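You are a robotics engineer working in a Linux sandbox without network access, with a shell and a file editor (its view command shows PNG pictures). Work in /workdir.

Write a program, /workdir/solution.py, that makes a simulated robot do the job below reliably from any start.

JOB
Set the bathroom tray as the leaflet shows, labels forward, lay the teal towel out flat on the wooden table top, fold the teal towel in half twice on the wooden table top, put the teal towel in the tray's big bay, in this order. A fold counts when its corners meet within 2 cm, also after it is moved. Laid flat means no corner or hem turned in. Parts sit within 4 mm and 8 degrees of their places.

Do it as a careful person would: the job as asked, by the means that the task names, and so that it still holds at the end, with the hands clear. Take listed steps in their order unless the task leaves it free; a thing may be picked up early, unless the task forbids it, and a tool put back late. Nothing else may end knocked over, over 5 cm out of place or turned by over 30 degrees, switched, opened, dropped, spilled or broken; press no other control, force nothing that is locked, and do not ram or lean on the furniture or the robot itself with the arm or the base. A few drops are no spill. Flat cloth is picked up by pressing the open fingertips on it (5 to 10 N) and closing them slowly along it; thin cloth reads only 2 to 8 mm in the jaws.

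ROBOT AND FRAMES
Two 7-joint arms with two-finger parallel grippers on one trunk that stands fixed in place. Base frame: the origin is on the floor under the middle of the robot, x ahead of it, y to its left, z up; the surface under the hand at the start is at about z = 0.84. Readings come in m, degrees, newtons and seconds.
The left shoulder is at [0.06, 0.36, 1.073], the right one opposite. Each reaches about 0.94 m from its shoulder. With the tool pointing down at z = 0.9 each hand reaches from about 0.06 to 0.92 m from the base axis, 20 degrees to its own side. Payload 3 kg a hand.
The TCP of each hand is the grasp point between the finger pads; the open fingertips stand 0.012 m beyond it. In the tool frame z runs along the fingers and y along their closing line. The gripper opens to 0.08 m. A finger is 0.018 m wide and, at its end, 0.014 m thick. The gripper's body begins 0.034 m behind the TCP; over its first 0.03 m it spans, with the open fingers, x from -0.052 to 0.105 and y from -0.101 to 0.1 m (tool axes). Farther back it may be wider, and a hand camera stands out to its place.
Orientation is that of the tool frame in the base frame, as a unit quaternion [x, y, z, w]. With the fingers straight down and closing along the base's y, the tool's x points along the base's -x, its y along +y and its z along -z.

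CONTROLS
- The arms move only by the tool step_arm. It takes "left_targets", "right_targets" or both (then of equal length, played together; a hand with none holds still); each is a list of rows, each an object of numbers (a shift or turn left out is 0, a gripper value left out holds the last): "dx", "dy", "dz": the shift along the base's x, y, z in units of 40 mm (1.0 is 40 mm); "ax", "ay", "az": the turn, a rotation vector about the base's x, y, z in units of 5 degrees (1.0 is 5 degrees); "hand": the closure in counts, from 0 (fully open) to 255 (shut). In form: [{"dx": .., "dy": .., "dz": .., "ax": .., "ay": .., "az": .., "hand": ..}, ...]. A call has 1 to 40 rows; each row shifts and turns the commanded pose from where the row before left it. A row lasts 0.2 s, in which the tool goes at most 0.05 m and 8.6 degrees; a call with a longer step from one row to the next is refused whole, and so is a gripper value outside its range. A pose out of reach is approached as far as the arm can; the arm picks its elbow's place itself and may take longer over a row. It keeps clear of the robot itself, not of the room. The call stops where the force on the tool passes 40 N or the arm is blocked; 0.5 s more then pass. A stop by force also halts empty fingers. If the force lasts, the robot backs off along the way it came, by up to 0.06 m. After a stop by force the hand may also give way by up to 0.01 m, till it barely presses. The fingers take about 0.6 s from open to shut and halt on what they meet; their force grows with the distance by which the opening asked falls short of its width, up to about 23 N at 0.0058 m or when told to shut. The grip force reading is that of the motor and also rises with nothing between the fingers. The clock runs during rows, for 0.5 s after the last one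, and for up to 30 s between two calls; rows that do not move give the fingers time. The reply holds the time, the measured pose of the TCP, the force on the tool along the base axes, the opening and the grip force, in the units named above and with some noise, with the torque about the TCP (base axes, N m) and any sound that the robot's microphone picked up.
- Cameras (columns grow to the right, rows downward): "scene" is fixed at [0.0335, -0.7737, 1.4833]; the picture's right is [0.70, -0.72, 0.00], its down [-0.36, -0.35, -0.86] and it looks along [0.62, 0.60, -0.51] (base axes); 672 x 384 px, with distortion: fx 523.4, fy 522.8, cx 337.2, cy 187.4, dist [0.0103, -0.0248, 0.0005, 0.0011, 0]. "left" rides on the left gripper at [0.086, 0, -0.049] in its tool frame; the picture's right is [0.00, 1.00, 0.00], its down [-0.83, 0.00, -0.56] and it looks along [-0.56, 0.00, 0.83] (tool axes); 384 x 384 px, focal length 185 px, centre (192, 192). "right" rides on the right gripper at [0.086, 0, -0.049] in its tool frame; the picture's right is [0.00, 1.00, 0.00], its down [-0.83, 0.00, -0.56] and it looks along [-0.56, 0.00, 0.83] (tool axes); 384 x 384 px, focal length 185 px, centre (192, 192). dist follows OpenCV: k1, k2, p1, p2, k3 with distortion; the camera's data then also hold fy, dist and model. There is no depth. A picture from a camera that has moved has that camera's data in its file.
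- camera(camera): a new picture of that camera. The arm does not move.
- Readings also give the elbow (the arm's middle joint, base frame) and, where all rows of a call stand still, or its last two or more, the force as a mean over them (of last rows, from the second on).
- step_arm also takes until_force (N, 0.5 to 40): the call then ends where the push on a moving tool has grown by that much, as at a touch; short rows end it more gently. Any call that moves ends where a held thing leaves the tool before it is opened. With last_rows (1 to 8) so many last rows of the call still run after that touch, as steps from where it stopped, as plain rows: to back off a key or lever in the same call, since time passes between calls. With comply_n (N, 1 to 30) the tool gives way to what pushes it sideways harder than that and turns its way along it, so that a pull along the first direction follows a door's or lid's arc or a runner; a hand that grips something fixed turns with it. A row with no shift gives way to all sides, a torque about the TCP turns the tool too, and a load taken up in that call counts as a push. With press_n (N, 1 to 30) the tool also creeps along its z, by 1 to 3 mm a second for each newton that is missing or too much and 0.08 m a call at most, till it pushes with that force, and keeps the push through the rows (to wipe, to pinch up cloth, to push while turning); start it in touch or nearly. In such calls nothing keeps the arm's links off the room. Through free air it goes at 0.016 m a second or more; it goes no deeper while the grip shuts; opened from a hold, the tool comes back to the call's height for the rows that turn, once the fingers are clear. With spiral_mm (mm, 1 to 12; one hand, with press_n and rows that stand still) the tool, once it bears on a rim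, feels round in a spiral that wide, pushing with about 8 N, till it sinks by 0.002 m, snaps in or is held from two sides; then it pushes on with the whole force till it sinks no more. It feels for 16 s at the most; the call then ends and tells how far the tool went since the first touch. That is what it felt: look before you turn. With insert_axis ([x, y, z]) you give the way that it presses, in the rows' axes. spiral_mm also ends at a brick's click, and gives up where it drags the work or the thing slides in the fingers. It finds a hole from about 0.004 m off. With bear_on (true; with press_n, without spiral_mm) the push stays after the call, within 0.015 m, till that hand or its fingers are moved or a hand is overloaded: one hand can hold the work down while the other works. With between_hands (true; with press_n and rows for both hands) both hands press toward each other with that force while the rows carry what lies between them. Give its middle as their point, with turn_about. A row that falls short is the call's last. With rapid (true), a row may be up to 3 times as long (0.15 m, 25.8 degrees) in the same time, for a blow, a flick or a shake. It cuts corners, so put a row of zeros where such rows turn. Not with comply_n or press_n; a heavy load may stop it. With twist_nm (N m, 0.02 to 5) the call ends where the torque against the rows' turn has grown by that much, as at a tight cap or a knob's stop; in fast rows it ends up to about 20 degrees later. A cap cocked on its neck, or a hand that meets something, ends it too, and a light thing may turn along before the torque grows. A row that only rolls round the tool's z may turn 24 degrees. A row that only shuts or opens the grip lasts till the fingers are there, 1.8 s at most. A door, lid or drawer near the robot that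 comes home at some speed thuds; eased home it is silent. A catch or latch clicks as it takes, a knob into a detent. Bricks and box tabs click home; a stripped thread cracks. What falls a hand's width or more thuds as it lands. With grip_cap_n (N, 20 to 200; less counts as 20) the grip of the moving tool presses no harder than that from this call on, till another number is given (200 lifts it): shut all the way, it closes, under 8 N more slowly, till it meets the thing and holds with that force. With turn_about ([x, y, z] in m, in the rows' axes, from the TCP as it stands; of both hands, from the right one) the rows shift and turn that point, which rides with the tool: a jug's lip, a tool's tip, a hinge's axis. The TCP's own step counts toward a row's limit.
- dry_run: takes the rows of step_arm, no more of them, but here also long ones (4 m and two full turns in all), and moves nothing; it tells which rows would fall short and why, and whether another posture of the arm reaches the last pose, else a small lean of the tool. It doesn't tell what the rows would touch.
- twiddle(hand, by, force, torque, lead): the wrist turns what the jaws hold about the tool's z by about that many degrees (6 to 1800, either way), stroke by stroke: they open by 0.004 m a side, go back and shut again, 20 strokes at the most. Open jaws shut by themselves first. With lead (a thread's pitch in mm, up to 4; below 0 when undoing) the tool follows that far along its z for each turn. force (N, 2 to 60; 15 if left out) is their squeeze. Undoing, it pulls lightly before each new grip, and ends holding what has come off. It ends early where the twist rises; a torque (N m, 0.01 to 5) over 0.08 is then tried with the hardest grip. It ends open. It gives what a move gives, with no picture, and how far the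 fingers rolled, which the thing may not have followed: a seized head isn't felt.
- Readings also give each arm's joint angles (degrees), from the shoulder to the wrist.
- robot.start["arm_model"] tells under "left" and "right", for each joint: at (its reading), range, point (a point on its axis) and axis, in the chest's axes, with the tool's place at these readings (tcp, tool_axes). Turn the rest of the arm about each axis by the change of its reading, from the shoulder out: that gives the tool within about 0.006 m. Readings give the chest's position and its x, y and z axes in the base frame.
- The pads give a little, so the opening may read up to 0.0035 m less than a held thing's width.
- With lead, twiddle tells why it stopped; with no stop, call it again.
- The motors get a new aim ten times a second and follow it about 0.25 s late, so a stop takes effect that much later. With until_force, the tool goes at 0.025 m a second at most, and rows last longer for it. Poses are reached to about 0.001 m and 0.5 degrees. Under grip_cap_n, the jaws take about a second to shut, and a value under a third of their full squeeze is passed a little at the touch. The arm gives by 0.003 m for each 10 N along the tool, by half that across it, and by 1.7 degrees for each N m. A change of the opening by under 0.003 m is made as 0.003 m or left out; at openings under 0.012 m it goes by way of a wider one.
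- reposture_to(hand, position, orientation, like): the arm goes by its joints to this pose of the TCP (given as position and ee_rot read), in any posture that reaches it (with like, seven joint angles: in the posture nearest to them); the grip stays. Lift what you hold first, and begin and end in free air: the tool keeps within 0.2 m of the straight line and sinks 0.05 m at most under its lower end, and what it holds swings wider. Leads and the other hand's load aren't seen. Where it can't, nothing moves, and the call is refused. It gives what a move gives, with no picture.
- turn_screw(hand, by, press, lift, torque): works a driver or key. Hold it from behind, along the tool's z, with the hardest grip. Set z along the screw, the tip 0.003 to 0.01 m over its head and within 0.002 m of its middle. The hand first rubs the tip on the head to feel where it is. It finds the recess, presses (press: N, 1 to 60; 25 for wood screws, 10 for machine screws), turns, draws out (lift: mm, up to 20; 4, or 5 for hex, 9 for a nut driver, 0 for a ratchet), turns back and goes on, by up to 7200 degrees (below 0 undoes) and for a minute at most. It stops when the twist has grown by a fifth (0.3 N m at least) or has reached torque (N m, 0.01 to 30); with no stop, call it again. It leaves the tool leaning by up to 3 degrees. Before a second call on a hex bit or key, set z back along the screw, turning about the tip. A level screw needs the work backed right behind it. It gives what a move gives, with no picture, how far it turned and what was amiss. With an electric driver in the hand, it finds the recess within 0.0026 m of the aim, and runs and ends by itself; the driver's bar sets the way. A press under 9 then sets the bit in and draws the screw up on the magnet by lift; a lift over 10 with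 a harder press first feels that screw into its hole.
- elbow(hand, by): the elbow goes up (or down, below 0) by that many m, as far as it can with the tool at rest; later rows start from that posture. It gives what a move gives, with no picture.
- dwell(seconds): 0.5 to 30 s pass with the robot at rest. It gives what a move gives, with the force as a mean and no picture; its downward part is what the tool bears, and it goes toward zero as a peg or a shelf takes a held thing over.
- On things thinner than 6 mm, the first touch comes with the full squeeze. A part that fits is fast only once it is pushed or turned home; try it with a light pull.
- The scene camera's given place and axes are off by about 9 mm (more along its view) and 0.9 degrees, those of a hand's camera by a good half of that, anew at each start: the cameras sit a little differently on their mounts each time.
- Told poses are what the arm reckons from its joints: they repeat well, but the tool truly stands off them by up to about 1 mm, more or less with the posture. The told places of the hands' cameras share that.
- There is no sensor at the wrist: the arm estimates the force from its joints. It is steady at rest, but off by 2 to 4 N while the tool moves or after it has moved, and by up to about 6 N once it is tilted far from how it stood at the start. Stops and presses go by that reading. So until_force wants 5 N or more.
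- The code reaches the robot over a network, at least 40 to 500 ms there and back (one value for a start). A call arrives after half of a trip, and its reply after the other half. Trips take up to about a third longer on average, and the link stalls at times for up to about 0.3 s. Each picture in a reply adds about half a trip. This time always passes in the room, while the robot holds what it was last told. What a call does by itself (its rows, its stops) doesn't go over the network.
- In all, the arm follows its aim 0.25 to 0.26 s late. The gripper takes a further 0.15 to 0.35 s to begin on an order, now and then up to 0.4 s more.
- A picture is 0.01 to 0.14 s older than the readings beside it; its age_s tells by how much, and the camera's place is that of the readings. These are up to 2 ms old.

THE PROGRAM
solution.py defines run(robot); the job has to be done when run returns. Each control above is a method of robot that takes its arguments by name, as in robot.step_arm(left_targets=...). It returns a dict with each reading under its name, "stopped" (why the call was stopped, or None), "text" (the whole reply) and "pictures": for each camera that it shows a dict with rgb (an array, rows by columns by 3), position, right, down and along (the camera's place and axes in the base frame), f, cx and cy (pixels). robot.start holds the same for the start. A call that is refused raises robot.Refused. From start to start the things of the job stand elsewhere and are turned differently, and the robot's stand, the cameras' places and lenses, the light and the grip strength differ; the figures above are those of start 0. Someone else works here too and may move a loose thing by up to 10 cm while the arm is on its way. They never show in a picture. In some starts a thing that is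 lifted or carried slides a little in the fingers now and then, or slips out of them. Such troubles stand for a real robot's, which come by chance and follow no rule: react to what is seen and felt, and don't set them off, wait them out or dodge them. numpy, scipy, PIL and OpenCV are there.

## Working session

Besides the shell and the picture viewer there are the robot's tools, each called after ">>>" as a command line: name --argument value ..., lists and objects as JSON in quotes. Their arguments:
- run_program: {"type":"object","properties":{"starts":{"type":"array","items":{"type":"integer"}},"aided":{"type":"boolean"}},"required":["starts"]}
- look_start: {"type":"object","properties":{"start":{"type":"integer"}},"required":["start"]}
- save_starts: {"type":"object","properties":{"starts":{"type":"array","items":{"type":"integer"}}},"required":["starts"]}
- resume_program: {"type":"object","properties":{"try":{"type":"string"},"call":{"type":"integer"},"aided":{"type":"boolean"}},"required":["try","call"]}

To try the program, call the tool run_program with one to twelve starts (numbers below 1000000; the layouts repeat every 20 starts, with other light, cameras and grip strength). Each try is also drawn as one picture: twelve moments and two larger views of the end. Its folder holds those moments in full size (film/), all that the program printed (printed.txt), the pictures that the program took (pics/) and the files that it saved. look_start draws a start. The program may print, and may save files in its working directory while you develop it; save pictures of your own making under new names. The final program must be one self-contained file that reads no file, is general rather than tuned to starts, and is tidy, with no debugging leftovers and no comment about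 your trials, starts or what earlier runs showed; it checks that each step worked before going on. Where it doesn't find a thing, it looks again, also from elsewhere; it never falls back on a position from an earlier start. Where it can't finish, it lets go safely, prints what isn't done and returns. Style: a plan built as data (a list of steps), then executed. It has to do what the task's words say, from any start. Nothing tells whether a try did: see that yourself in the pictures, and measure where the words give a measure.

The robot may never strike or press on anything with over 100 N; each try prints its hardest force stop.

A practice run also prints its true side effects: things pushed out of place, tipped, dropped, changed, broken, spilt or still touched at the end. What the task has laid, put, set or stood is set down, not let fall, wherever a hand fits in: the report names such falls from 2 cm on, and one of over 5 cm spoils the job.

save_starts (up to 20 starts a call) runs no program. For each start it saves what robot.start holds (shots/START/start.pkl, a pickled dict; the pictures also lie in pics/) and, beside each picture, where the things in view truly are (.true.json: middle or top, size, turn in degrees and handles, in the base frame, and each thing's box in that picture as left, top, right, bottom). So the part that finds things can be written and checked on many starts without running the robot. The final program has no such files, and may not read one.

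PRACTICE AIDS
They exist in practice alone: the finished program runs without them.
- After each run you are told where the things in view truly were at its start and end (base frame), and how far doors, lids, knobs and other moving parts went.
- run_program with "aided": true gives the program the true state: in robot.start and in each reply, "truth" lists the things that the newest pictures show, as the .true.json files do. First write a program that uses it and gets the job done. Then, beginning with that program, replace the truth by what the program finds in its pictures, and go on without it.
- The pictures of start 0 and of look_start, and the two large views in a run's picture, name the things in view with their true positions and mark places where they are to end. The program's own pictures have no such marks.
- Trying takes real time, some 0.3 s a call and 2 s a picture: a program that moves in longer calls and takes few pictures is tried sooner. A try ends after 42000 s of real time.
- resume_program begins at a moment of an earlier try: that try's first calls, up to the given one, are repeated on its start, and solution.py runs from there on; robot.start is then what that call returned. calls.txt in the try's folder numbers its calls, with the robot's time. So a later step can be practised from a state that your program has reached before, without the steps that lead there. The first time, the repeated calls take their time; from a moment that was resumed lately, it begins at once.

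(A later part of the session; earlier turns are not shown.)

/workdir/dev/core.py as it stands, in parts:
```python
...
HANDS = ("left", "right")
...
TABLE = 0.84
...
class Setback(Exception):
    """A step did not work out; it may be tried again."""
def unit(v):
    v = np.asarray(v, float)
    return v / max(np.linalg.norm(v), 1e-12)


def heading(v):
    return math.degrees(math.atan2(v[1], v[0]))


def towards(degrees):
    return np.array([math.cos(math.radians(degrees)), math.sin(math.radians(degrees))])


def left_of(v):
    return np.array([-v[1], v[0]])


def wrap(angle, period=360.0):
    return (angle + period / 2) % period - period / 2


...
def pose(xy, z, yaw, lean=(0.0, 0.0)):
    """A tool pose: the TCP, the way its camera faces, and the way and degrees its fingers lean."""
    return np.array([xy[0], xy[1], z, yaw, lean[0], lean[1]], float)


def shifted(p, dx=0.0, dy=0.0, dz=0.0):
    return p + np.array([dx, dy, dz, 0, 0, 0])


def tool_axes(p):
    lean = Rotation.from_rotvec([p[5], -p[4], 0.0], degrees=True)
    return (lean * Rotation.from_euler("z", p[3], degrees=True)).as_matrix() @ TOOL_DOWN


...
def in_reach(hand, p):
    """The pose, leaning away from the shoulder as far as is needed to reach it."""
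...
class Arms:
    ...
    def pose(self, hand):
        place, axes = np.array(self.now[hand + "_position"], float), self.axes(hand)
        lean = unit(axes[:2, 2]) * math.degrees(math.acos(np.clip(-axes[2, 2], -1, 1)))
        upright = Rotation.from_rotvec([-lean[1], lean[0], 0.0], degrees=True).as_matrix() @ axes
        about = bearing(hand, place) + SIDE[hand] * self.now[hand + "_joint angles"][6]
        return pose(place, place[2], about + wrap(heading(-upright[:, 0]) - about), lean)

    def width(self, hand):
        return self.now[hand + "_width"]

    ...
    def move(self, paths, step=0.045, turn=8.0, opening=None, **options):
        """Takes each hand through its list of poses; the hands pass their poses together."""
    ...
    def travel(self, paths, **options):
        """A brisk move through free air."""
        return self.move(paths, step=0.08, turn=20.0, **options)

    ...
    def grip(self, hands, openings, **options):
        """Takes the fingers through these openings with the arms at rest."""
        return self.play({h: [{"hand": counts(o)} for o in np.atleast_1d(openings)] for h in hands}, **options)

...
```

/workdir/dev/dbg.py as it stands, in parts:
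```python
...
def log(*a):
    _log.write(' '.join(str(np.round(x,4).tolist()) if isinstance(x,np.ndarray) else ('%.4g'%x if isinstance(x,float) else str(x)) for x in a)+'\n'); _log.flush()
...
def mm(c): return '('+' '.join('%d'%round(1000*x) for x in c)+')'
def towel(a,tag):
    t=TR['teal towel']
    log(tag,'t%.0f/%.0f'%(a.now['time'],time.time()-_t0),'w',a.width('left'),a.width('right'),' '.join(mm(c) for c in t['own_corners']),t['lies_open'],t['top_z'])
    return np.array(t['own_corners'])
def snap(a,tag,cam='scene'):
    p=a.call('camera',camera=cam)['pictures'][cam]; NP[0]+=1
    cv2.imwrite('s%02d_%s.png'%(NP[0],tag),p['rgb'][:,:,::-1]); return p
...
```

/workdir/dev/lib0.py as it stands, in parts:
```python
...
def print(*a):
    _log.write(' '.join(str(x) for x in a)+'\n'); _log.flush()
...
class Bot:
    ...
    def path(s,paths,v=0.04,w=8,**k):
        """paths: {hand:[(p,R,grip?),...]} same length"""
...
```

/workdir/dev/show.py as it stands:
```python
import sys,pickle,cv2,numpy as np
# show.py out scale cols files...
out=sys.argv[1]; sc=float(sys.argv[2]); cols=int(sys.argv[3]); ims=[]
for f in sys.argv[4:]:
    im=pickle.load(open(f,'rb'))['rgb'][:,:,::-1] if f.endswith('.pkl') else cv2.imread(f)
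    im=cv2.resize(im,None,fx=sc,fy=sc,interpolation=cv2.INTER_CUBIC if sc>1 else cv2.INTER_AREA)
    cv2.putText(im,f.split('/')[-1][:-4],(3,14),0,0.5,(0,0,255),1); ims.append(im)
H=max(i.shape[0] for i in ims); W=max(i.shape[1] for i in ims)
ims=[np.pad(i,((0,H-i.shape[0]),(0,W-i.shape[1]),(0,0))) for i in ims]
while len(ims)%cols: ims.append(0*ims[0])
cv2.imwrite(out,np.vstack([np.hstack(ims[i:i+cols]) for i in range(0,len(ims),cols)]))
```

View /workdir/v/a.png

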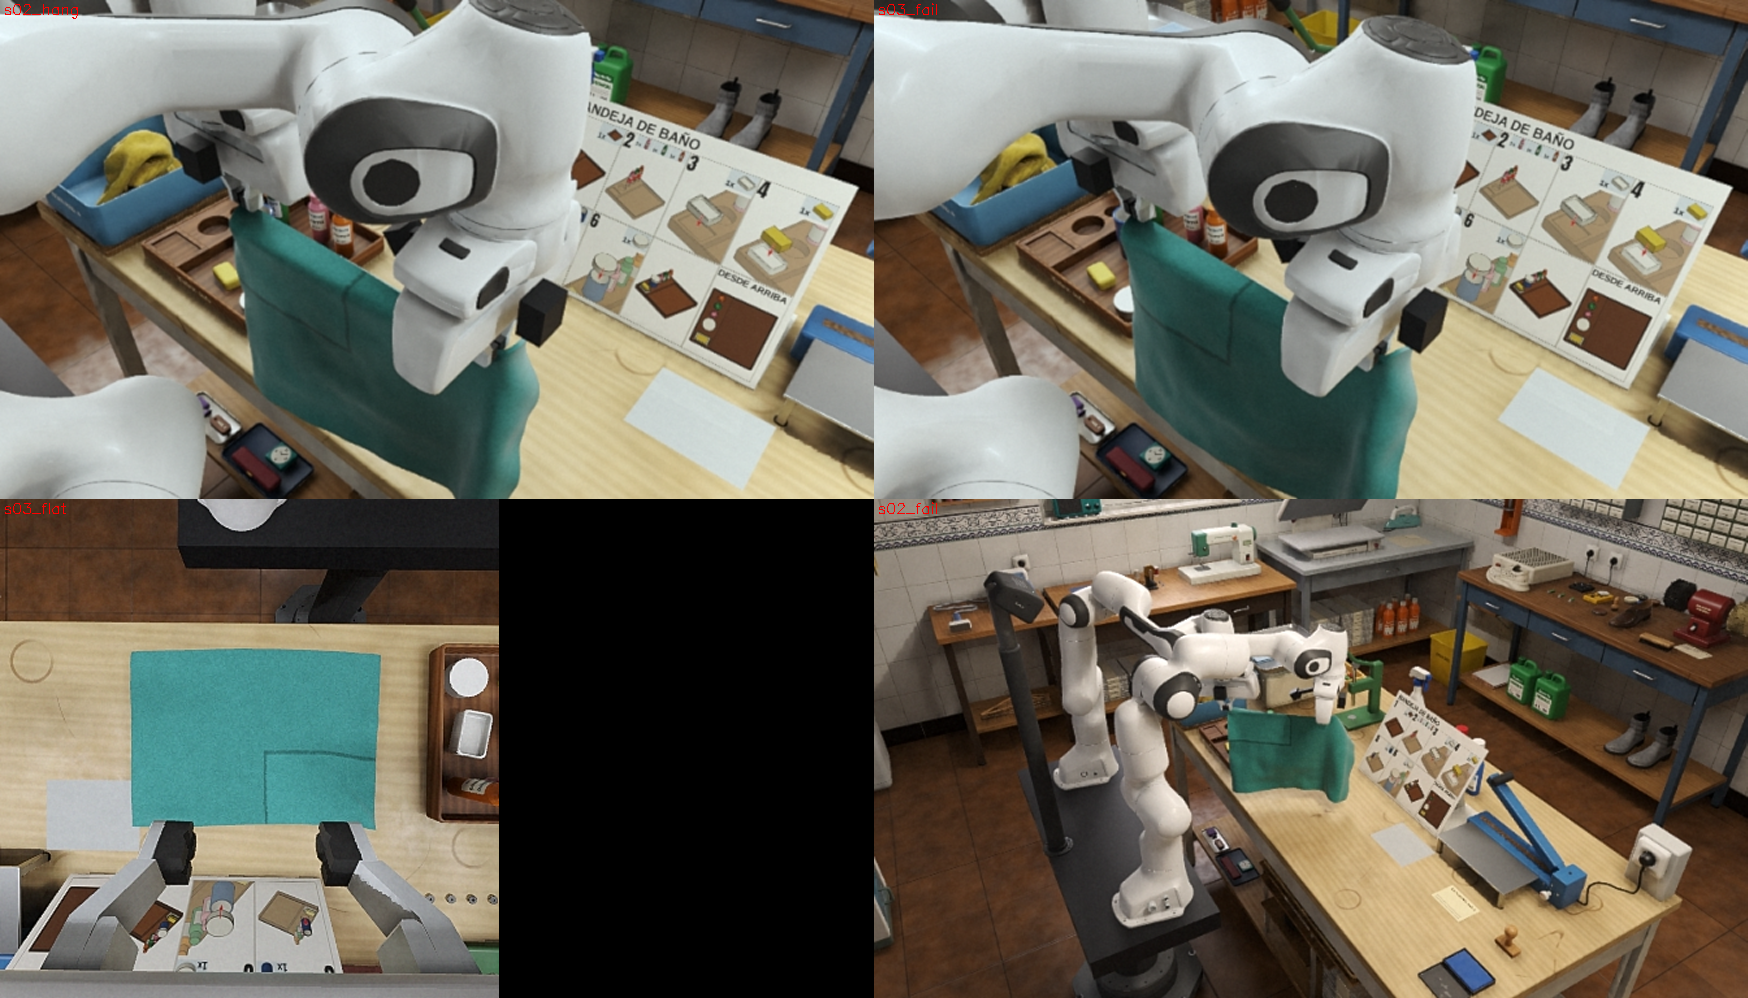

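```bash
cd /workdir; python3 - <<'E'
import pickle,cv2,numpy as np
p=pickle.load(open('runs/003_start0/f.pkl','rb'))
im=cv2.resize(p['rgb'][:,:,::-1],None,fx=2.2,fy=2.2,interpolation=cv2.INTER_CUBIC)
for n,c in zip(['C0','C1','A','B'],[(0.641,-0.198),(0.567,-0.272),(0.389,-0.252),(0.569,-0.449)]):
    v=np.array([*c,0.843])-p['position']; z=v@p['along']; u=(p['cx']+p['f']*(v@p['right'])/z)*2.2; w=(p['cy']+p['f']*(v@p['down'])/z)*2.2
    cv2.circle(im,(int(u),int(w)),4,(0,0,255),1); cv2.putText(im,n,(int(u)+5,int(w)),0,0.6,(0,0,255),1)
cv2.imwrite('v/b.png',im)
E
python3 dev/show.py v/a.png 1.0 2 v/b.png runs/011_start55/film/05_21s.png runs/011_start55/s01_stage1.png runs/011_start55/film/03_15s.png
```

```text
(no output)
```

View /workdir/v/a.png

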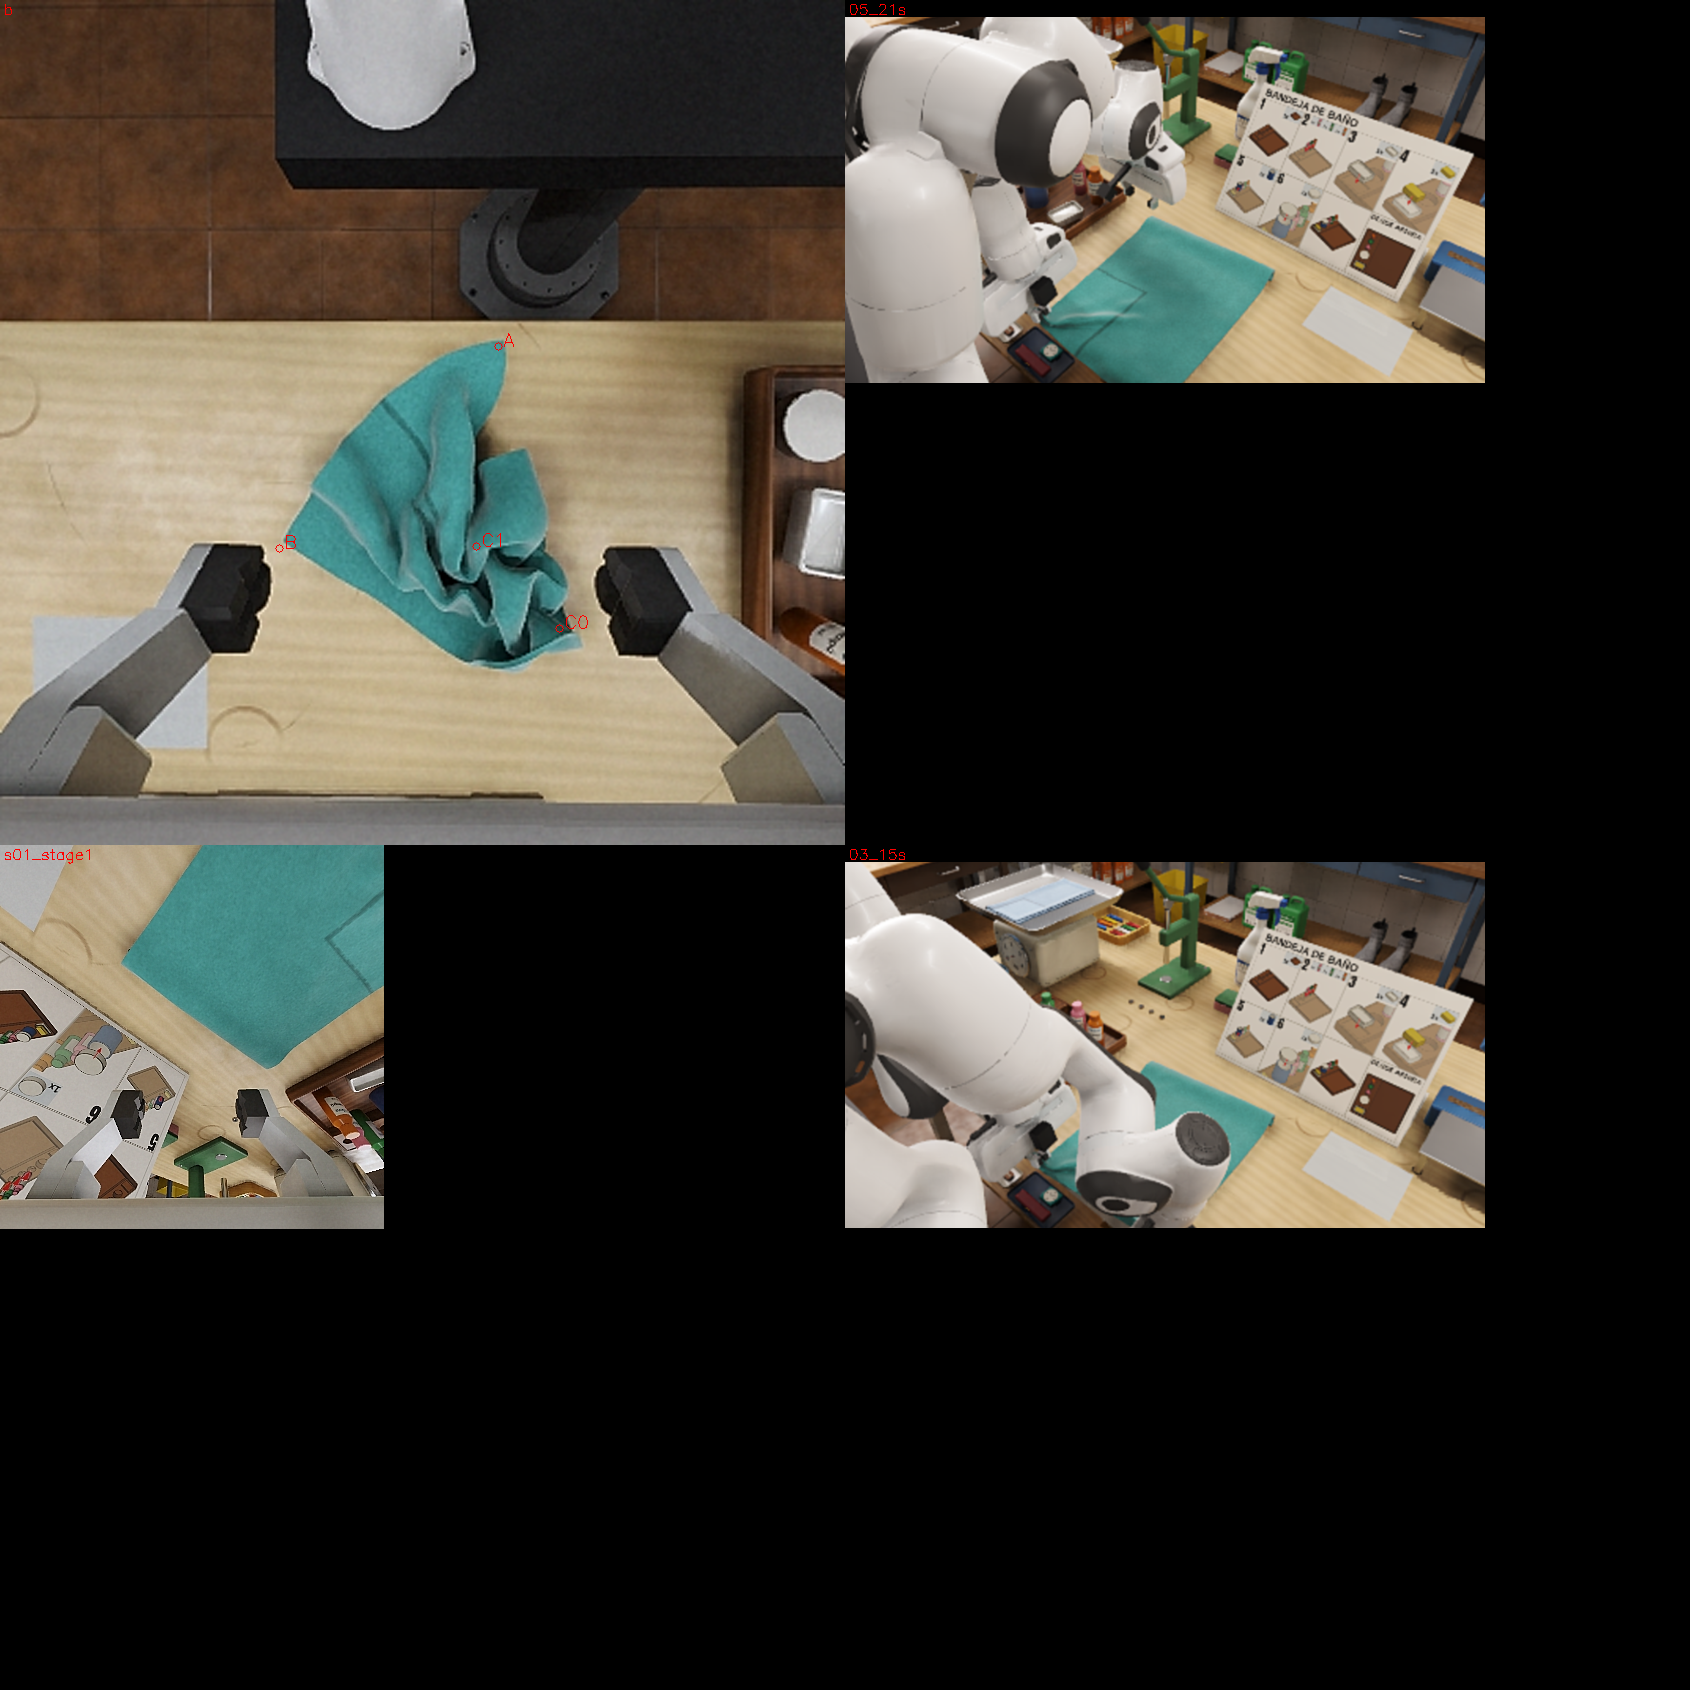

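```bash
cd /workdir
cat > dev/tw0.py <<'E'

def tip_drop(p):
    ax=tool_axes(p); return 0.012*abs(ax[2,2])+0.009*abs(ax[2,0])
def pinch(a,G,w0=0.045,n=3,f=7,lo=0.0035):
    a.move({h:[pose(p,TABLE+0.04+lo,p[3],p[4:]),pose(p,TABLE+lo+tip_drop(p),p[3],p[4:])] for h,p in G.items()},step=0.04,opening=w0)
    a.grip(list(G),np.linspace(w0,0,n+1)[1:],press_n=f)
def held(a,*hs):
    for h in hs:
        if a.width(h)<0.0015: raise Setback(h+' empty')
def overview(a,xf,yt,tag,hands=HANDS):
    a.move({h:shifted(a.pose(h),dz=0.07) for h in hands})
    a.travel({'left':pose([xf+0.08,yt+0.14],1.15,-45),'right':pose([xf+0.20,yt-0.22],1.16,0,(-34,0))})
    snap(a,tag,'right'); return towel(a,tag)[:,:2]
def stretch(a,most):
    L,R=a.pose('left'),a.pose('right'); e=unit(R[:2]-L[:2]); s0=np.linalg.norm(R[:2]-L[:2])
    r=a.move({'right':pose(L[:2]+e*most,R[2],R[3],R[4:])},step=0.01,until_force=7)
    s=np.linalg.norm(a.pose('right')[:2]-a.pose('left')[:2]); log('stretch',s0,s,bool(r['stopped']),np.array(a.now['left_ft_force']),np.array(a.now['right_ft_force'])); return s
def spread(a,xf,yt):
    C=towel(a,'start'); A,B=C[2,:2],C[3,:2]
    e=unit(B-A); n=left_of(e)
    L=pose(A+e*0.025+n*0.012,1.05,heading(e),18*e); R=pose(B-e*0.025+n*0.012,1.05,heading(e)+180,-18*e)
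    a.travel({'left':L,'right':R})
    pinch(a,{'left':L,'right':R}); held(a,'left','right')
    x0=min(xf+0.35,0.06+math.sqrt(0.83**2-(yt-0.07-0.36)**2))
    def pair(xy,z,d,sep=0.243,t=15):
        e=towards(d); return in_reach('left',pose(xy,z,d,t*e)),in_reach('right',pose(xy+e*sep,z,d+180,-t*e))
    def go(W,**k): a.move({'left':[w[0] for w in W],'right':[w[1] for w in W]},**k)
    st=np.array([x0,yt-0.07])
    go([(shifted(L,*(n*0.03),-0.05),shifted(R,*(n*0.03),-0.05)),pair(st-[0.12,0],1.28,-75),pair(st-[0.03,0],1.28,-85)],step=0.04)
    go([pair(st,1.27,-88)],step=0.008); towel(a,'top')
    D=[0,.05,.11,.19,.27,.34,.385]; Hh=[.43,.375,.35,.30,.22,.13,.03]
    dmax=min(0.385,x0-0.29)
    go([pair(st-[d,0],TABLE+np.interp(d,D,Hh),-88) for d in [x for x in D[1:] if x<dmax-0.01]+[dmax]],step=0.03)
    a.grip(['right'],0.05); towel(a,'stage1')
    R=a.pose('right')
    a.move({'right':shifted(R,dz=0.06)})
    a.travel({'right':pose([x0-0.02,yt-0.25],1.05,45)})
    snap(a,'stage1','right'); C=towel(a,'look')[:,:2]
    e=unit(C[2]-C[1]); n=left_of(e)
    R=pose(C[1]+e*0.025+n*0.015,0.95,heading(-e))
    a.travel({'right':R}); pinch(a,{'right':R},0.05); towel(a,'p2'); held(a,'left','right')
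    L=a.pose('left')
    def pair2(xy,z,d,sep,t=0):
        e=towards(d); return in_reach('left',pose(xy,z,d-90,t*e)),in_reach('right',pose(xy+e*sep,z,d,-t*e))
    y=yt-0.05; st=np.array([max(xf-0.02,0.30),y]); end=np.array([xf+0.285,y])
    go([(shifted(L,0.03,0,0.06),pose(R[:2]-[0.02,0],0.97,R[3])),pair2(np.array([xf,y]),1.18,-40,0.28),pair2(st,1.18,-90,0.29)],step=0.045)
    sep=stretch(a,0.37)-0.008
    snap(a,'hang'); towel(a,'hang')
    go([pair2(st+(end-st)*t,z,-90,sep) for t,z in ((0.1,1.14),(0.35,1.09),(0.7,0.99),(1,0.867))],step=0.035); towel(a,'laid')
    a.grip(HANDS,0.05)
    return overview(a,xf,yt,'flat')
def order(C):
    # near-left, near-right, far-right, far-left
    m=C.mean(0); return [int(np.argmax((C-m)@v)) for v in ([-1,1],[-1,-1],[1,-1],[1,1])]
def fold1(a,C,back,dn,w0,hrel,beyond,lean):
    nl,nr,fr,fl=order(C)
    src,dst=((fl,fr),(nl,nr)) if back else ((nl,nr),(fl,fr))
    e=unit(C[src[1]]-C[src[0]]); G={}; P={}
    for h,s,d,ee in (('left',src[0],dst[0],e),('right',src[1],dst[1],-e)):
        n=unit(C[d]-C[s]); ref=-90 if h=='left' else 90
        yaw=ref+wrap(heading(n)+90-ref,180)
        if h=='right' and back: yaw-=180
        p0=C[s]+ee*0.022+n*dn; p1=C[d]+ee*0.022-n*beyond
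        G[h]=in_reach(h,pose(p0,0.86,yaw)); G[h][2]=0.93
        P[h]=[in_reach(h,pose(p0+(p1-p0)*t,TABLE+z,yaw,-n*lean*t)) for t,z in ((0.1,0.06),(0.45,0.135),(0.6,0.13),(0.9,0.06),(1,hrel))]
    a.travel(G); pinch(a,G,w0); towel(a,'f1 pinch'); held(a,*HANDS)
    a.move(P,step=0.03); towel(a,'f1 end'); snap(a,'f1')
    a.grip(HANDS,0.05); towel(a,'f1 open')
    return src,dst
def fold2(a,C,src,dst,dn,w0,hrel,beyond,bias,tilt):
    s=(C[src[1]]+C[dst[1]])/2; d=(C[src[0]]+C[dst[0]])/2; n=unit(d-s)
    side=left_of(n); 
    if (np.array(TR['teal towel']['middle'][:2])-s)@side<0: side=-side
    p0=s+side*bias+n*dn; p1=d+side*bias-n*beyond; yaw=heading(n)-90
    G={'right':pose(p0,0.93,yaw,n*tilt)}
    a.travel(G); pinch(a,G,w0,lo=0.008); towel(a,'f2 pinch'); held(a,'right')
    a.move({'right':[pose(p0+(p1-p0)*t,TABLE+z,yaw,n*(tilt-(tilt+15)*t)) for t,z in ((0.08,0.06),(0.42,0.17),(0.6,0.165),(0.9,0.08),(1,hrel))]},step=0.03); towel(a,'f2 end'); snap(a,'f2')
    a.grip(['right'],0.06); towel(a,'f2 open')
def gaps(C): return ' '.join('%d-%d %s'%(i,j,mm(C[i]-C[j])) for i,j in ((0,1),(3,2),(0,3),(1,2)) if np.linalg.norm(C[i]-C[j])<0.1)
E
cat > dev/e9.py <<'E'
V=[dict(f1=(False,0.015,0.05,0.03,0.028,0),f2=(0.018,0.06,0.04,0.03,0.06,0)),
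   dict(f1=(True,0.015,0.05,0.03,0.028,20),f2=(0.018,0.06,0.04,0.03,0.06,8)),
   dict(f1=(False,0.015,0.05,0.045,0.028,0),f2=(0.018,0.07,0.05,0.03,0.05,8)),
   dict(f1=(True,0.015,0.05,0.03,0.028,0),f2=(0.012,0.06,0.04,0.03,0.05,0))]
@guarded
def run(a):
    T=TR['wooden table top']['top']; xf,yt=T[0]-0.415,T[1]+0.26-0.03
    v=V[START//20%4]; log(v)
    C=spread(a,xf,yt)
    src,dst=fold1(a,C,*v['f1'])
    C=overview(a,xf,yt,'fold1'); log('GAPS',gaps(C))
    fold2(a,C,src,dst,*v['f2'])
    C=overview(a,xf,yt,'fold2',['right']); log('GAPS',gaps(C))
E
cat dev/core.py dev/dbg.py dev/tw0.py dev/e9.py > solution.py; for s in 0 35 48 76; do python3 dev/mock.py $s | tail -3; done
```

```text
Traceback (most recent call last):
  File "/workdir/dev/mock.py", line 26, in <module>
    m=Mock(); runpy.run_path('/workdir/solution.py')['run'](m); print('mock ok, sim time %.0f'%m.d['time'])
              ~~~~~~~~~~~~~~~~~~~~~~~~~~~~~~~~~~~~~~~~~~~~~^^^
  File "/workdir/solution.py", line 202, in run
    try: f(a)
         ~^^^
  File "/workdir/solution.py", line 298, in run
    fold2(a,C,src,dst,*v['f2'])
    ~~~~~^^^^^^^^^^^^^^^^^^^^^^
  File "/workdir/solution.py", line 280, in fold2
    if (np.array(TR['teal towel']['middle'][:2])-s)@side<0: side=-side
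                 ~~~~~~~~~~~~~~~~^^^^^^^^^^
KeyError: 'middle'
Traceback (most recent call last):
  File "/workdir/dev/mock.py", line 26, in <module>
    m=Mock(); runpy.run_path('/workdir/solution.py')['run'](m); print('mock ok, sim time %.0f'%m.d['time'])
              ~~~~~~~~~~~~~~~~~~~~~~~~~~~~~~~~~~~~~~~~~~~~~^^^
  File "/workdir/solution.py", line 202, in run
    try: f(a)
         ~^^^
  File "/workdir/solution.py", line 298, in run
    fold2(a,C,src,dst,*v['f2'])
    ~~~~~^^^^^^^^^^^^^^^^^^^^^^
  File "/workdir/solution.py", line 280, in fold2
    if (np.array(TR['teal towel']['middle'][:2])-s)@side<0: side=-side
                 ~~~~~~~~~~~~~~~~^^^^^^^^^^
KeyError: 'middle'
Traceback (most recent call last):
  File "/workdir/dev/mock.py", line 26, in <module>
    m=Mock(); runpy.run_path('/workdir/solution.py')['run'](m); print('mock ok, sim time %.0f'%m.d['time'])
              ~~~~~~~~~~~~~~~~~~~~~~~~~~~~~~~~~~~~~~~~~~~~~^^^
  File "/workdir/solution.py", line 202, in run
    try: f(a)
         ~^^^
  File "/workdir/solution.py", line 298, in run
    fold2(a,C,src,dst,*v['f2'])
    ~~~~~^^^^^^^^^^^^^^^^^^^^^^
  File "/workdir/solution.py", line 280, in fold2
    if (np.array(TR['teal towel']['middle'][:2])-s)@side<0: side=-side
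                 ~~~~~~~~~~~~~~~~^^^^^^^^^^
KeyError: 'middle'
Traceback (most recent call last):
  File "/workdir/dev/mock.py", line 26, in <module>
    m=Mock(); runpy.run_path('/workdir/solution.py')['run'](m); print('mock ok, sim time %.0f'%m.d['time'])
              ~~~~~~~~~~~~~~~~~~~~~~~~~~~~~~~~~~~~~~~~~~~~~^^^
  File "/workdir/solution.py", line 202, in run
    try: f(a)
         ~^^^
  File "/workdir/solution.py", line 298, in run
    fold2(a,C,src,dst,*v['f2'])
    ~~~~~^^^^^^^^^^^^^^^^^^^^^^
  File "/workdir/solution.py", line 280, in fold2
    if (np.array(TR['teal towel']['middle'][:2])-s)@side<0: side=-side
                 ~~~~~~~~~~~~~~~~^^^^^^^^^^
KeyError: 'middle'
```

```bash
cd /workdir; python3 -c "
import json
for t in json.load(open('shots/0/pics/000_right.true.json'))['things']+json.load(open('shots/0/pics/000_left.true.json'))['things']: print(t)
" | cut -c1-420 | grep -E "teal|shampoo|bay|mug|soap|tray" | head -12
```

```text
{'name': 'shampoo refill', 'centre': [0.64, 0.005, 0.894], 'size': [0.032, 0.032, 0.096], 'yaw': -60.0, 'tilt': 0, 'foot_top_z': [0.846, 0.942], 'box': [329, 160, 374, 194]}
{'name': 'tooth mug', 'centre': [0.55, 0.11, 0.887], 'size': [0.054, 0.054, 0.082], 'yaw': -90.0, 'tilt': 0, 'foot_top_z': [0.846, 0.928]}
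{'name': 'china soap dish', 'centre': [0.555, 0.018, 0.856], 'size': [0.072, 0.046, 0.02], 'yaw': -10.0, 'tilt': 0, 'foot_top_z': [0.846, 0.866], 'box': [343, 110, 384, 150]}
{'name': 'lemon soap', 'centre': [0.467, 0.095, 0.856], 'size': [0.052, 0.03, 0.02], 'yaw': -102.0, 'tilt': 0, 'foot_top_z': [0.846, 0.866]}
{'name': 'mug cover', 'centre': [0.465, 0.01, 0.854], 'size': [0.06, 0.06, 0.016], 'yaw': -90.0, 'tilt': 0, 'foot_top_z': [0.846, 0.862], 'box': [364, 60, 384, 98]}
{'name': 'teal towel', 'centre': [0.561, -0.287, 0.86], 'corners': [[0.389, -0.252, 0.843], [0.515, -0.417, 0.862], [0.661, -0.309, 0.847], [0.647, -0.192, 0.864]], 'top_z': 0.909, 'own_corners': [[0.641, -0.198, 0.843], [0.567, -0.272, 0.843], [0.389, -0.252, 0.843], [0.569, -0.449, 0.843]], 'lies_open': 0.35, 'box': [137, 21, 254, 182]}
{'name': "tray's big bay", 'top': [0.555, 0.064, 0.846], 'size': [0.192, 0.264], 'yaw': -90.0}
{'name': 'wooden bathroom tray', 'centre': [0.555, 0.11, 0.855], 'size': [0.3, 0.28, 0.03], 'yaw': -90.0, 'tilt': 0, 'foot_top_z': [0.84, 0.87], 'box': [309, 41, 384, 191]}
{'name': 'shampoo refill', 'centre': [0.64, 0.005, 0.894], 'size': [0.032, 0.032, 0.096], 'yaw': -60.0, 'tilt': 0, 'foot_top_z': [0.846, 0.942], 'box': [107, 146, 140, 184]}
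{'name': 'tooth mug', 'centre': [0.55, 0.11, 0.887], 'size': [0.054, 0.054, 0.082], 'yaw': -90.0, 'tilt': 0, 'foot_top_z': [0.846, 0.928], 'box': [163, 84, 204, 134]}
{'name': 'china soap dish', 'centre': [0.555, 0.018, 0.856], 'size': [0.072, 0.046, 0.02], 'yaw': -10.0, 'tilt': 0, 'foot_top_z': [0.846, 0.866], 'box': [111, 79, 144, 132]}
{'name': 'lemon soap', 'centre': [0.467, 0.095, 0.856], 'size': [0.052, 0.03, 0.02], 'yaw': -102.0, 'tilt': 0, 'foot_top_z': [0.846, 0.866], 'box': [153, 18, 193, 54]}
```

```bash
cd /workdir; sed -i "s/\['middle'\]/['centre']/" dev/tw0.py; cat dev/core.py dev/dbg.py dev/tw0.py dev/e9.py > solution.py; for s in 0 35 48 76; do python3 dev/mock.py $s | tail -3; done
```

```text
mock ok, sim time 54
mock ok, sim time 54
mock ok, sim time 52
mock ok, sim time 53
```

>>> run_program --starts '[0,35,48,76]' --aided true

```text
start 0: the program ran to its end; ended at 100 s after 39 calls; force stops 0; side effects: none; picture: runs/012_start0/film.png
truly, at the start (base frame, m): shampoo refill middle [0.64, 0.005, 0.894], turned -60.0 degrees; shower gel refill middle [0.64, 0.12, 0.894], turned -125.0 degrees; body lotion refill middle [0.64, 0.062, 0.894], turned -70.0 degrees; tooth mug middle [0.55, 0.11, 0.887], turned -90.0 degrees; china soap dish middle [0.555, 0.018, 0.856], turned -10.0 degrees; lemon soap middle [0.467, 0.095, 0.856], turned -102.0 degrees; mug cover middle [0.465, 0.01, 0.854], turned -90.0 degrees; teal towel middle [0.561, -0.287, 0.86], its own corners [[0.641, -0.198, 0.843], [0.567, -0.272, 0.843], [0.389, -0.252, 0.843], [0.569, -0.449, 0.843]], 35% lying open; wooden table top top [0.795, -0.3, 0.84], turned -90.0 degrees; tray's big bay top [0.555, 0.064, 0.846], turned -90.0 degrees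; wooden bathroom tray middle [0.555, 0.11, 0.855], turned -90.0 degrees; stud press lever middle [0.906, 0.06, 1.162], turned to -0.0 degrees (shut 0.0, open 38.0); face towel middle [0.82, 0.38, 1.039], its own corners [[0.952, 0.314, 1.037], [0.951, 0.319, 1.042], [0.69, 0.32, 1.043], [0.691, 0.316, 1.037]], 52% lying open; laundry scale pan middle [0.82, 0.38, 1.035], slid to 0.0003 (shut 0.0, open 0.03); press stud middle [0.83, 0.075, 0.842], turned 90.0 degrees; yellow t-shirt middle [0.518, 0.407, 0.89], its own corners (two of the hem, then the upper outer ends) [[0.51, 0.487, 0.858], [0.521, 0.416, 0.857], [0.42, 0.358, 0.857], [0.594, 0.462, 0.857]], the middle of its top edge [0.494, 0.32, 0.864], 20% lying open
truly, at the end (base frame, m): shampoo refill middle [0.641, 0.005, 0.894], turned -57.0 degrees; shower gel refill middle [0.64, 0.12, 0.894], turned -125.0 degrees; body lotion refill middle [0.64, 0.062, 0.894], turned -70.0 degrees; tooth mug middle [0.55, 0.11, 0.887], turned -90.0 degrees; china soap dish middle [0.555, 0.018, 0.856], turned -10.0 degrees; lemon soap middle [0.467, 0.095, 0.856], turned -102.0 degrees; mug cover middle [0.465, 0.01, 0.854], turned -90.0 degrees; teal towel middle [0.63, -0.216, 0.853], its own corners [[0.7, -0.099, 0.853], [0.724, -0.264, 0.843], [0.686, -0.102, 0.843], [0.705, -0.11, 0.847]], 29% lying open; wooden table top top [0.795, -0.3, 0.84], turned -90.0 degrees; tray's big bay top [0.555, 0.064, 0.846], turned -90.0 degrees; wooden bathroom tray middle [0.555, 0.11, 0.855], turned -90.0 degrees; bathroom tray leaflet middle [0.895, -0.425, 0.973], turned -90.0 degrees; yellow t-shirt middle [0.518, 0.407, 0.89], its own corners (two of the hem, then the upper outer ends) [[0.51, 0.487, 0.858], [0.521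, 0.416, 0.857], [0.42, 0.358, 0.857], [0.594, 0.462, 0.857]], the middle of its top edge [0.494, 0.32, 0.864], 20% lying open; small blue tub middle [0.509, 0.411, 0.894], turned -90.0 degrees; stud press lever middle [0.906, 0.06, 1.162], turned to -0.0 degrees (shut 0.0, open 38.0)
truly, parts that move: stud press lever turns from 0 (shut) to 38 (open) degrees: -0 at the start, -0 to -0 on the way, -0 at the end; laundry scale pan slides from 0 (shut) to 30 (open) mm: 0.3 at the start, 0.3 to 0.3 on the way, 0.3 at the end; stud press ram slides from 0 (shut) to 46 (open) mm: -0 at the start, -0 to -0 on the way, -0 at the end; spray bottle trigger turns from 0 (shut) to 20 (open) degrees: -0 at the start, -0 to -0 on the way, -0 at the end

start 35: the program ran to its end; ended at 65 s after 25 calls; force stops 0; side effects: none; picture: runs/012_start35/film.png
truly, at the start (base frame, m): shampoo refill middle [0.59, -0.045, 0.894], turned -60.0 degrees; shower gel refill middle [0.568, 0.093, 0.894], turned -89.0 degrees; body lotion refill middle [0.59, 0.012, 0.894], turned -70.0 degrees; tooth mug middle [0.5, 0.06, 0.887], turned -90.0 degrees; china soap dish middle [0.505, -0.032, 0.856], turned -10.0 degrees; lemon soap middle [0.417, 0.045, 0.856], turned -102.0 degrees; teal towel middle [0.511, -0.337, 0.86], its own corners [[0.591, -0.248, 0.843], [0.517, -0.322, 0.843], [0.339, -0.302, 0.843], [0.519, -0.499, 0.843]], 35% lying open; wooden table top top [0.745, -0.35, 0.84], turned -90.0 degrees; tray's big bay top [0.505, 0.014, 0.846], turned -90.0 degrees; small cream tub middle [0.472, 0.551, 0.902], turned -90.0 degrees; yellow t-shirt middle [0.468, 0.357, 0.89], its own corners (two of the hem, then the upper outer ends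) [[0.46, 0.437, 0.858], [0.471, 0.366, 0.857], [0.37, 0.308, 0.857], [0.544, 0.412, 0.857]], the middle of its top edge [0.444, 0.27, 0.864], 20% lying open; small blue tub middle [0.459, 0.361, 0.894], turned -90.0 degrees; face towel middle [0.77, 0.33, 1.039], its own corners [[0.902, 0.264, 1.037], [0.901, 0.269, 1.042], [0.64, 0.27, 1.043], [0.641, 0.266, 1.037]], 52% lying open; laundry scale pan middle [0.77, 0.33, 1.035], slid to 0.0003 (shut 0.0, open 0.03); film sleeve middle [0.65, -0.65, 0.84], its own corners [[0.71, -0.73, 0.84], [0.71, -0.57, 0.84], [0.59, -0.57, 0.84], [0.59, -0.73, 0.84]], 100% lying open; bathroom tray leaflet middle [0.845, -0.475, 0.973], turned -90.0 degrees
truly, at the end (base frame, m): shower gel refill middle [0.568, 0.093, 0.894], turned -89.0 degrees; body lotion refill middle [0.59, 0.012, 0.894], turned -70.0 degrees; tooth mug middle [0.5, 0.06, 0.887], turned -90.0 degrees; china soap dish middle [0.505, -0.032, 0.856], turned -10.0 degrees; lemon soap middle [0.417, 0.045, 0.856], turned -102.0 degrees; mug cover middle [0.415, -0.04, 0.854], turned -90.0 degrees; teal towel middle [0.465, -0.299, 0.844], its own corners [[0.693, -0.412, 0.843], [0.592, -0.294, 0.854], [0.255, -0.182, 0.807], [0.298, -0.416, 0.809]], 67% lying open; wooden table top top [0.745, -0.35, 0.84], turned -90.0 degrees; tray's big bay top [0.505, 0.014, 0.846], turned -90.0 degrees; bathroom tray leaflet middle [0.845, -0.475, 0.973], turned -90.0 degrees; film sleeve middle [0.65, -0.65, 0.84], its own corners [[0.71, -0.73, 0.84], [0.71, -0.57, 0.84], [0.59, -0.57, 0.84], [0.59, -0.73, 0.84]], 100% lying open; press stud middle [0.78, -0.08, 0.842], turned 90.0 degrees; sponge middle [0.93, -0.2, 0.856]; press stud middle [0.78, -0.045, 0.842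], turned 90.0 degrees; lid middle [1.02, -0.45, 1.009], turned -90.0 degrees; wooden bathroom tray middle [0.505, 0.06, 0.855], turned -90.0 degrees
truly, parts that move: laundry scale pan slides from 0 (shut) to 30 (open) mm: 0.3 at the start, 0.3 to 0.3 on the way, 0.3 at the end; stud press lever turns from 0 (shut) to 38 (open) degrees: -0 at the start, -0 to -0 on the way, -0 at the end; stud press ram slides from 0 (shut) to 46 (open) mm: -0 at the start, -0 to -0 on the way, -0 at the end; spray bottle trigger turns from 0 (shut) to 20 (open) degrees: -0 at the start, -0 to -0 on the way, -0 at the end

start 48: the program ran to its end; ended at 94 s after 39 calls; force stops 0; side effects: none; picture: runs/012_start48/film.png
truly, at the start (base frame, m): shampoo refill middle [0.54, -0.045, 0.894], turned -60.0 degrees; shower gel refill middle [0.514, 0.067, 0.894], turned 22.0 degrees; body lotion refill middle [0.54, 0.012, 0.894], turned -70.0 degrees; tooth mug middle [0.45, 0.06, 0.887], turned -90.0 degrees; china soap dish middle [0.455, -0.032, 0.856], turned -10.0 degrees; lemon soap middle [0.367, 0.045, 0.856], turned -102.0 degrees; mug cover middle [0.365, -0.04, 0.854], turned -90.0 degrees; teal towel middle [0.461, -0.337, 0.86], its own corners [[0.541, -0.248, 0.843], [0.467, -0.322, 0.843], [0.289, -0.302, 0.843], [0.469, -0.499, 0.843]], 35% lying open; wooden table top top [0.695, -0.35, 0.84], turned -90.0 degrees; tray's big bay top [0.455, 0.014, 0.846], turned -90.0 degrees; wooden bathroom tray middle [0.455, 0.06, 0.855], turned -90.0 degrees; yellow t-shirt middle [0.418, 0.357, 0.89], its own corners (two of the hem, then the upper outer ends) [[0.41, 0.437, 0.858], [0.421, 0.365, 0.857], [0.32, 0.308, 0.857],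 [0.494, 0.412, 0.857]], the middle of its top edge [0.394, 0.27, 0.864], 20% lying open; bathroom tray leaflet middle [0.795, -0.475, 0.973], turned -90.0 degrees
truly, at the end (base frame, m): shampoo refill middle [0.54, -0.045, 0.894], turned -61.0 degrees; shower gel refill middle [0.514, 0.067, 0.894], turned 22.0 degrees; body lotion refill middle [0.54, 0.012, 0.894], turned -70.0 degrees; tooth mug middle [0.45, 0.06, 0.887], turned -90.0 degrees; china soap dish middle [0.455, -0.032, 0.856], turned -10.0 degrees; lemon soap middle [0.367, 0.045, 0.856], turned -102.0 degrees; mug cover middle [0.365, -0.04, 0.854], turned -90.0 degrees; teal towel middle [0.535, -0.241, 0.853], its own corners [[0.596, -0.122, 0.843], [0.6, -0.134, 0.86], [0.585, -0.146, 0.843], [0.616, -0.159, 0.854]], 28% lying open; wooden table top top [0.695, -0.35, 0.84], turned -90.0 degrees; tray's big bay top [0.455, 0.014, 0.846], turned -90.0 degrees; wooden bathroom tray middle [0.455, 0.06, 0.855], turned -90.0 degrees; bathroom tray leaflet middle [0.795, -0.475, 0.973], turned -90.0 degrees; yellow t-shirt middle [0.418, 0.357, 0.89], its own corners (two of the hem, then the upper outer ends) [[0.41, 0.437, 0.858], [0.421, 0.365, 0.857], [0.32, 0.308, 0.857], [0.494, 0.412, 0.857]], the middle of its top edge [0.394, 0.27, 0.864], 20% lying open; small blue tub middle [0.409, 0.361, 0.894], turned -90.0 degrees; stud press lever middle [0.806, 0.01, 1.162], turned to -0.0 degrees (shut 0.0, open 38.0)
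truly, parts that move: stud press lever turns from 0 (shut) to 38 (open) degrees: -0 at the start, -0 to -0 on the way, -0 at the end; stud press ram slides from 0 (shut) to 46 (open) mm: -0 at the start, -0 to -0 on the way, -0 at the end; spray bottle trigger turns from 0 (shut) to 20 (open) degrees: -0 at the start, -0 to -0 on the way, -0 at the end; bag sealer arm turns from 0 (shut) to 24 (open) degrees: -0 at the start, -0 to -0 on the way, -0 at the end

start 76: the program ran to its end; ended at 32 s after 14 calls; force stops 0; side effects: teal towel is still touched; picture: runs/012_start76/film.png
truly, at the start (base frame, m): shampoo refill middle [0.54, -0.145, 0.894], turned -60.0 degrees; shower gel refill middle [0.521, -0.028, 0.894], turned 88.0 degrees; body lotion refill middle [0.54, -0.088, 0.894], turned -70.0 degrees; tooth mug middle [0.45, -0.04, 0.887], turned -90.0 degrees; china soap dish middle [0.455, -0.132, 0.856], turned -10.0 degrees; lemon soap middle [0.367, -0.055, 0.856], turned -102.0 degrees; mug cover middle [0.365, -0.14, 0.854], turned -90.0 degrees; teal towel middle [0.461, -0.437, 0.86], its own corners [[0.541, -0.348, 0.843], [0.467, -0.422, 0.843], [0.289, -0.402, 0.843], [0.469, -0.599, 0.843]], 35% lying open; wooden table top top [0.695, -0.45, 0.84], turned -90.0 degrees; tray's big bay top [0.455, -0.086, 0.846], turned -90.0 degrees; wooden bathroom tray middle [0.455, -0.04, 0.855], turned -90.0 degrees; film sleeve middle [0.6, -0.75, 0.84], its own corners [[0.66, -0.83, 0.84], [0.66, -0.67, 0.84], [0.54, -0.67, 0.84], [0.54, -0.83, 0.84]], 100% lying open; bathroom tray leaflet middle [0.795, -0.575, 0.973], turned -90.0 degrees; yellow t-shirt middle [0.418, 0.257, 0.89], its own corners (two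 of the hem, then the upper outer ends) [[0.41, 0.337, 0.858], [0.421, 0.265, 0.857], [0.32, 0.208, 0.857], [0.494, 0.312, 0.857]], the middle of its top edge [0.394, 0.169, 0.864], 20% lying open; small blue tub middle [0.409, 0.261, 0.894], turned -90.0 degrees
truly, at the end (base frame, m): shampoo refill middle [0.54, -0.145, 0.894], turned -60.0 degrees; shower gel refill middle [0.521, -0.028, 0.894], turned 88.0 degrees; body lotion refill middle [0.54, -0.088, 0.894], turned -70.0 degrees; tooth mug middle [0.45, -0.04, 0.887], turned -90.0 degrees; china soap dish middle [0.455, -0.132, 0.856], turned -10.0 degrees; lemon soap middle [0.367, -0.055, 0.856], turned -102.0 degrees; mug cover middle [0.365, -0.14, 0.854], turned -90.0 degrees; teal towel middle [0.389, -0.392, 0.873], its own corners [[0.557, -0.564, 0.843], [0.562, -0.267, 0.845], [0.287, -0.264, 1.033], [0.298, -0.45, 0.858]], 66% lying open; wooden table top top [0.695, -0.45, 0.84], turned -90.0 degrees; tray's big bay top [0.455, -0.086, 0.846], turned -90.0 degrees; press stud middle [0.73, -0.18, 0.842], turned 90.0 degrees; press stud middle [0.73, -0.145, 0.842], turned 90.0 degrees; press stud middle [0.73, -0.11, 0.842], turned 90.0 degrees; press stud middle [0.73, -0.075, 0.842], turned 90.0 degrees; wooden bathroom tray middle [0.455, -0.04, 0.855], turned -90.0 degrees; sponge middle [0.88, -0.3, 0.856]
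truly, parts that move: stud press lever turns from 0 (shut) to 38 (open) degrees: -0 at the start, -0 to -0 on the way, -0 at the end; stud press ram slides from 0 (shut) to 46 (open) mm: -0 at the start, -0 to -0 on the way, -0 at the end
```

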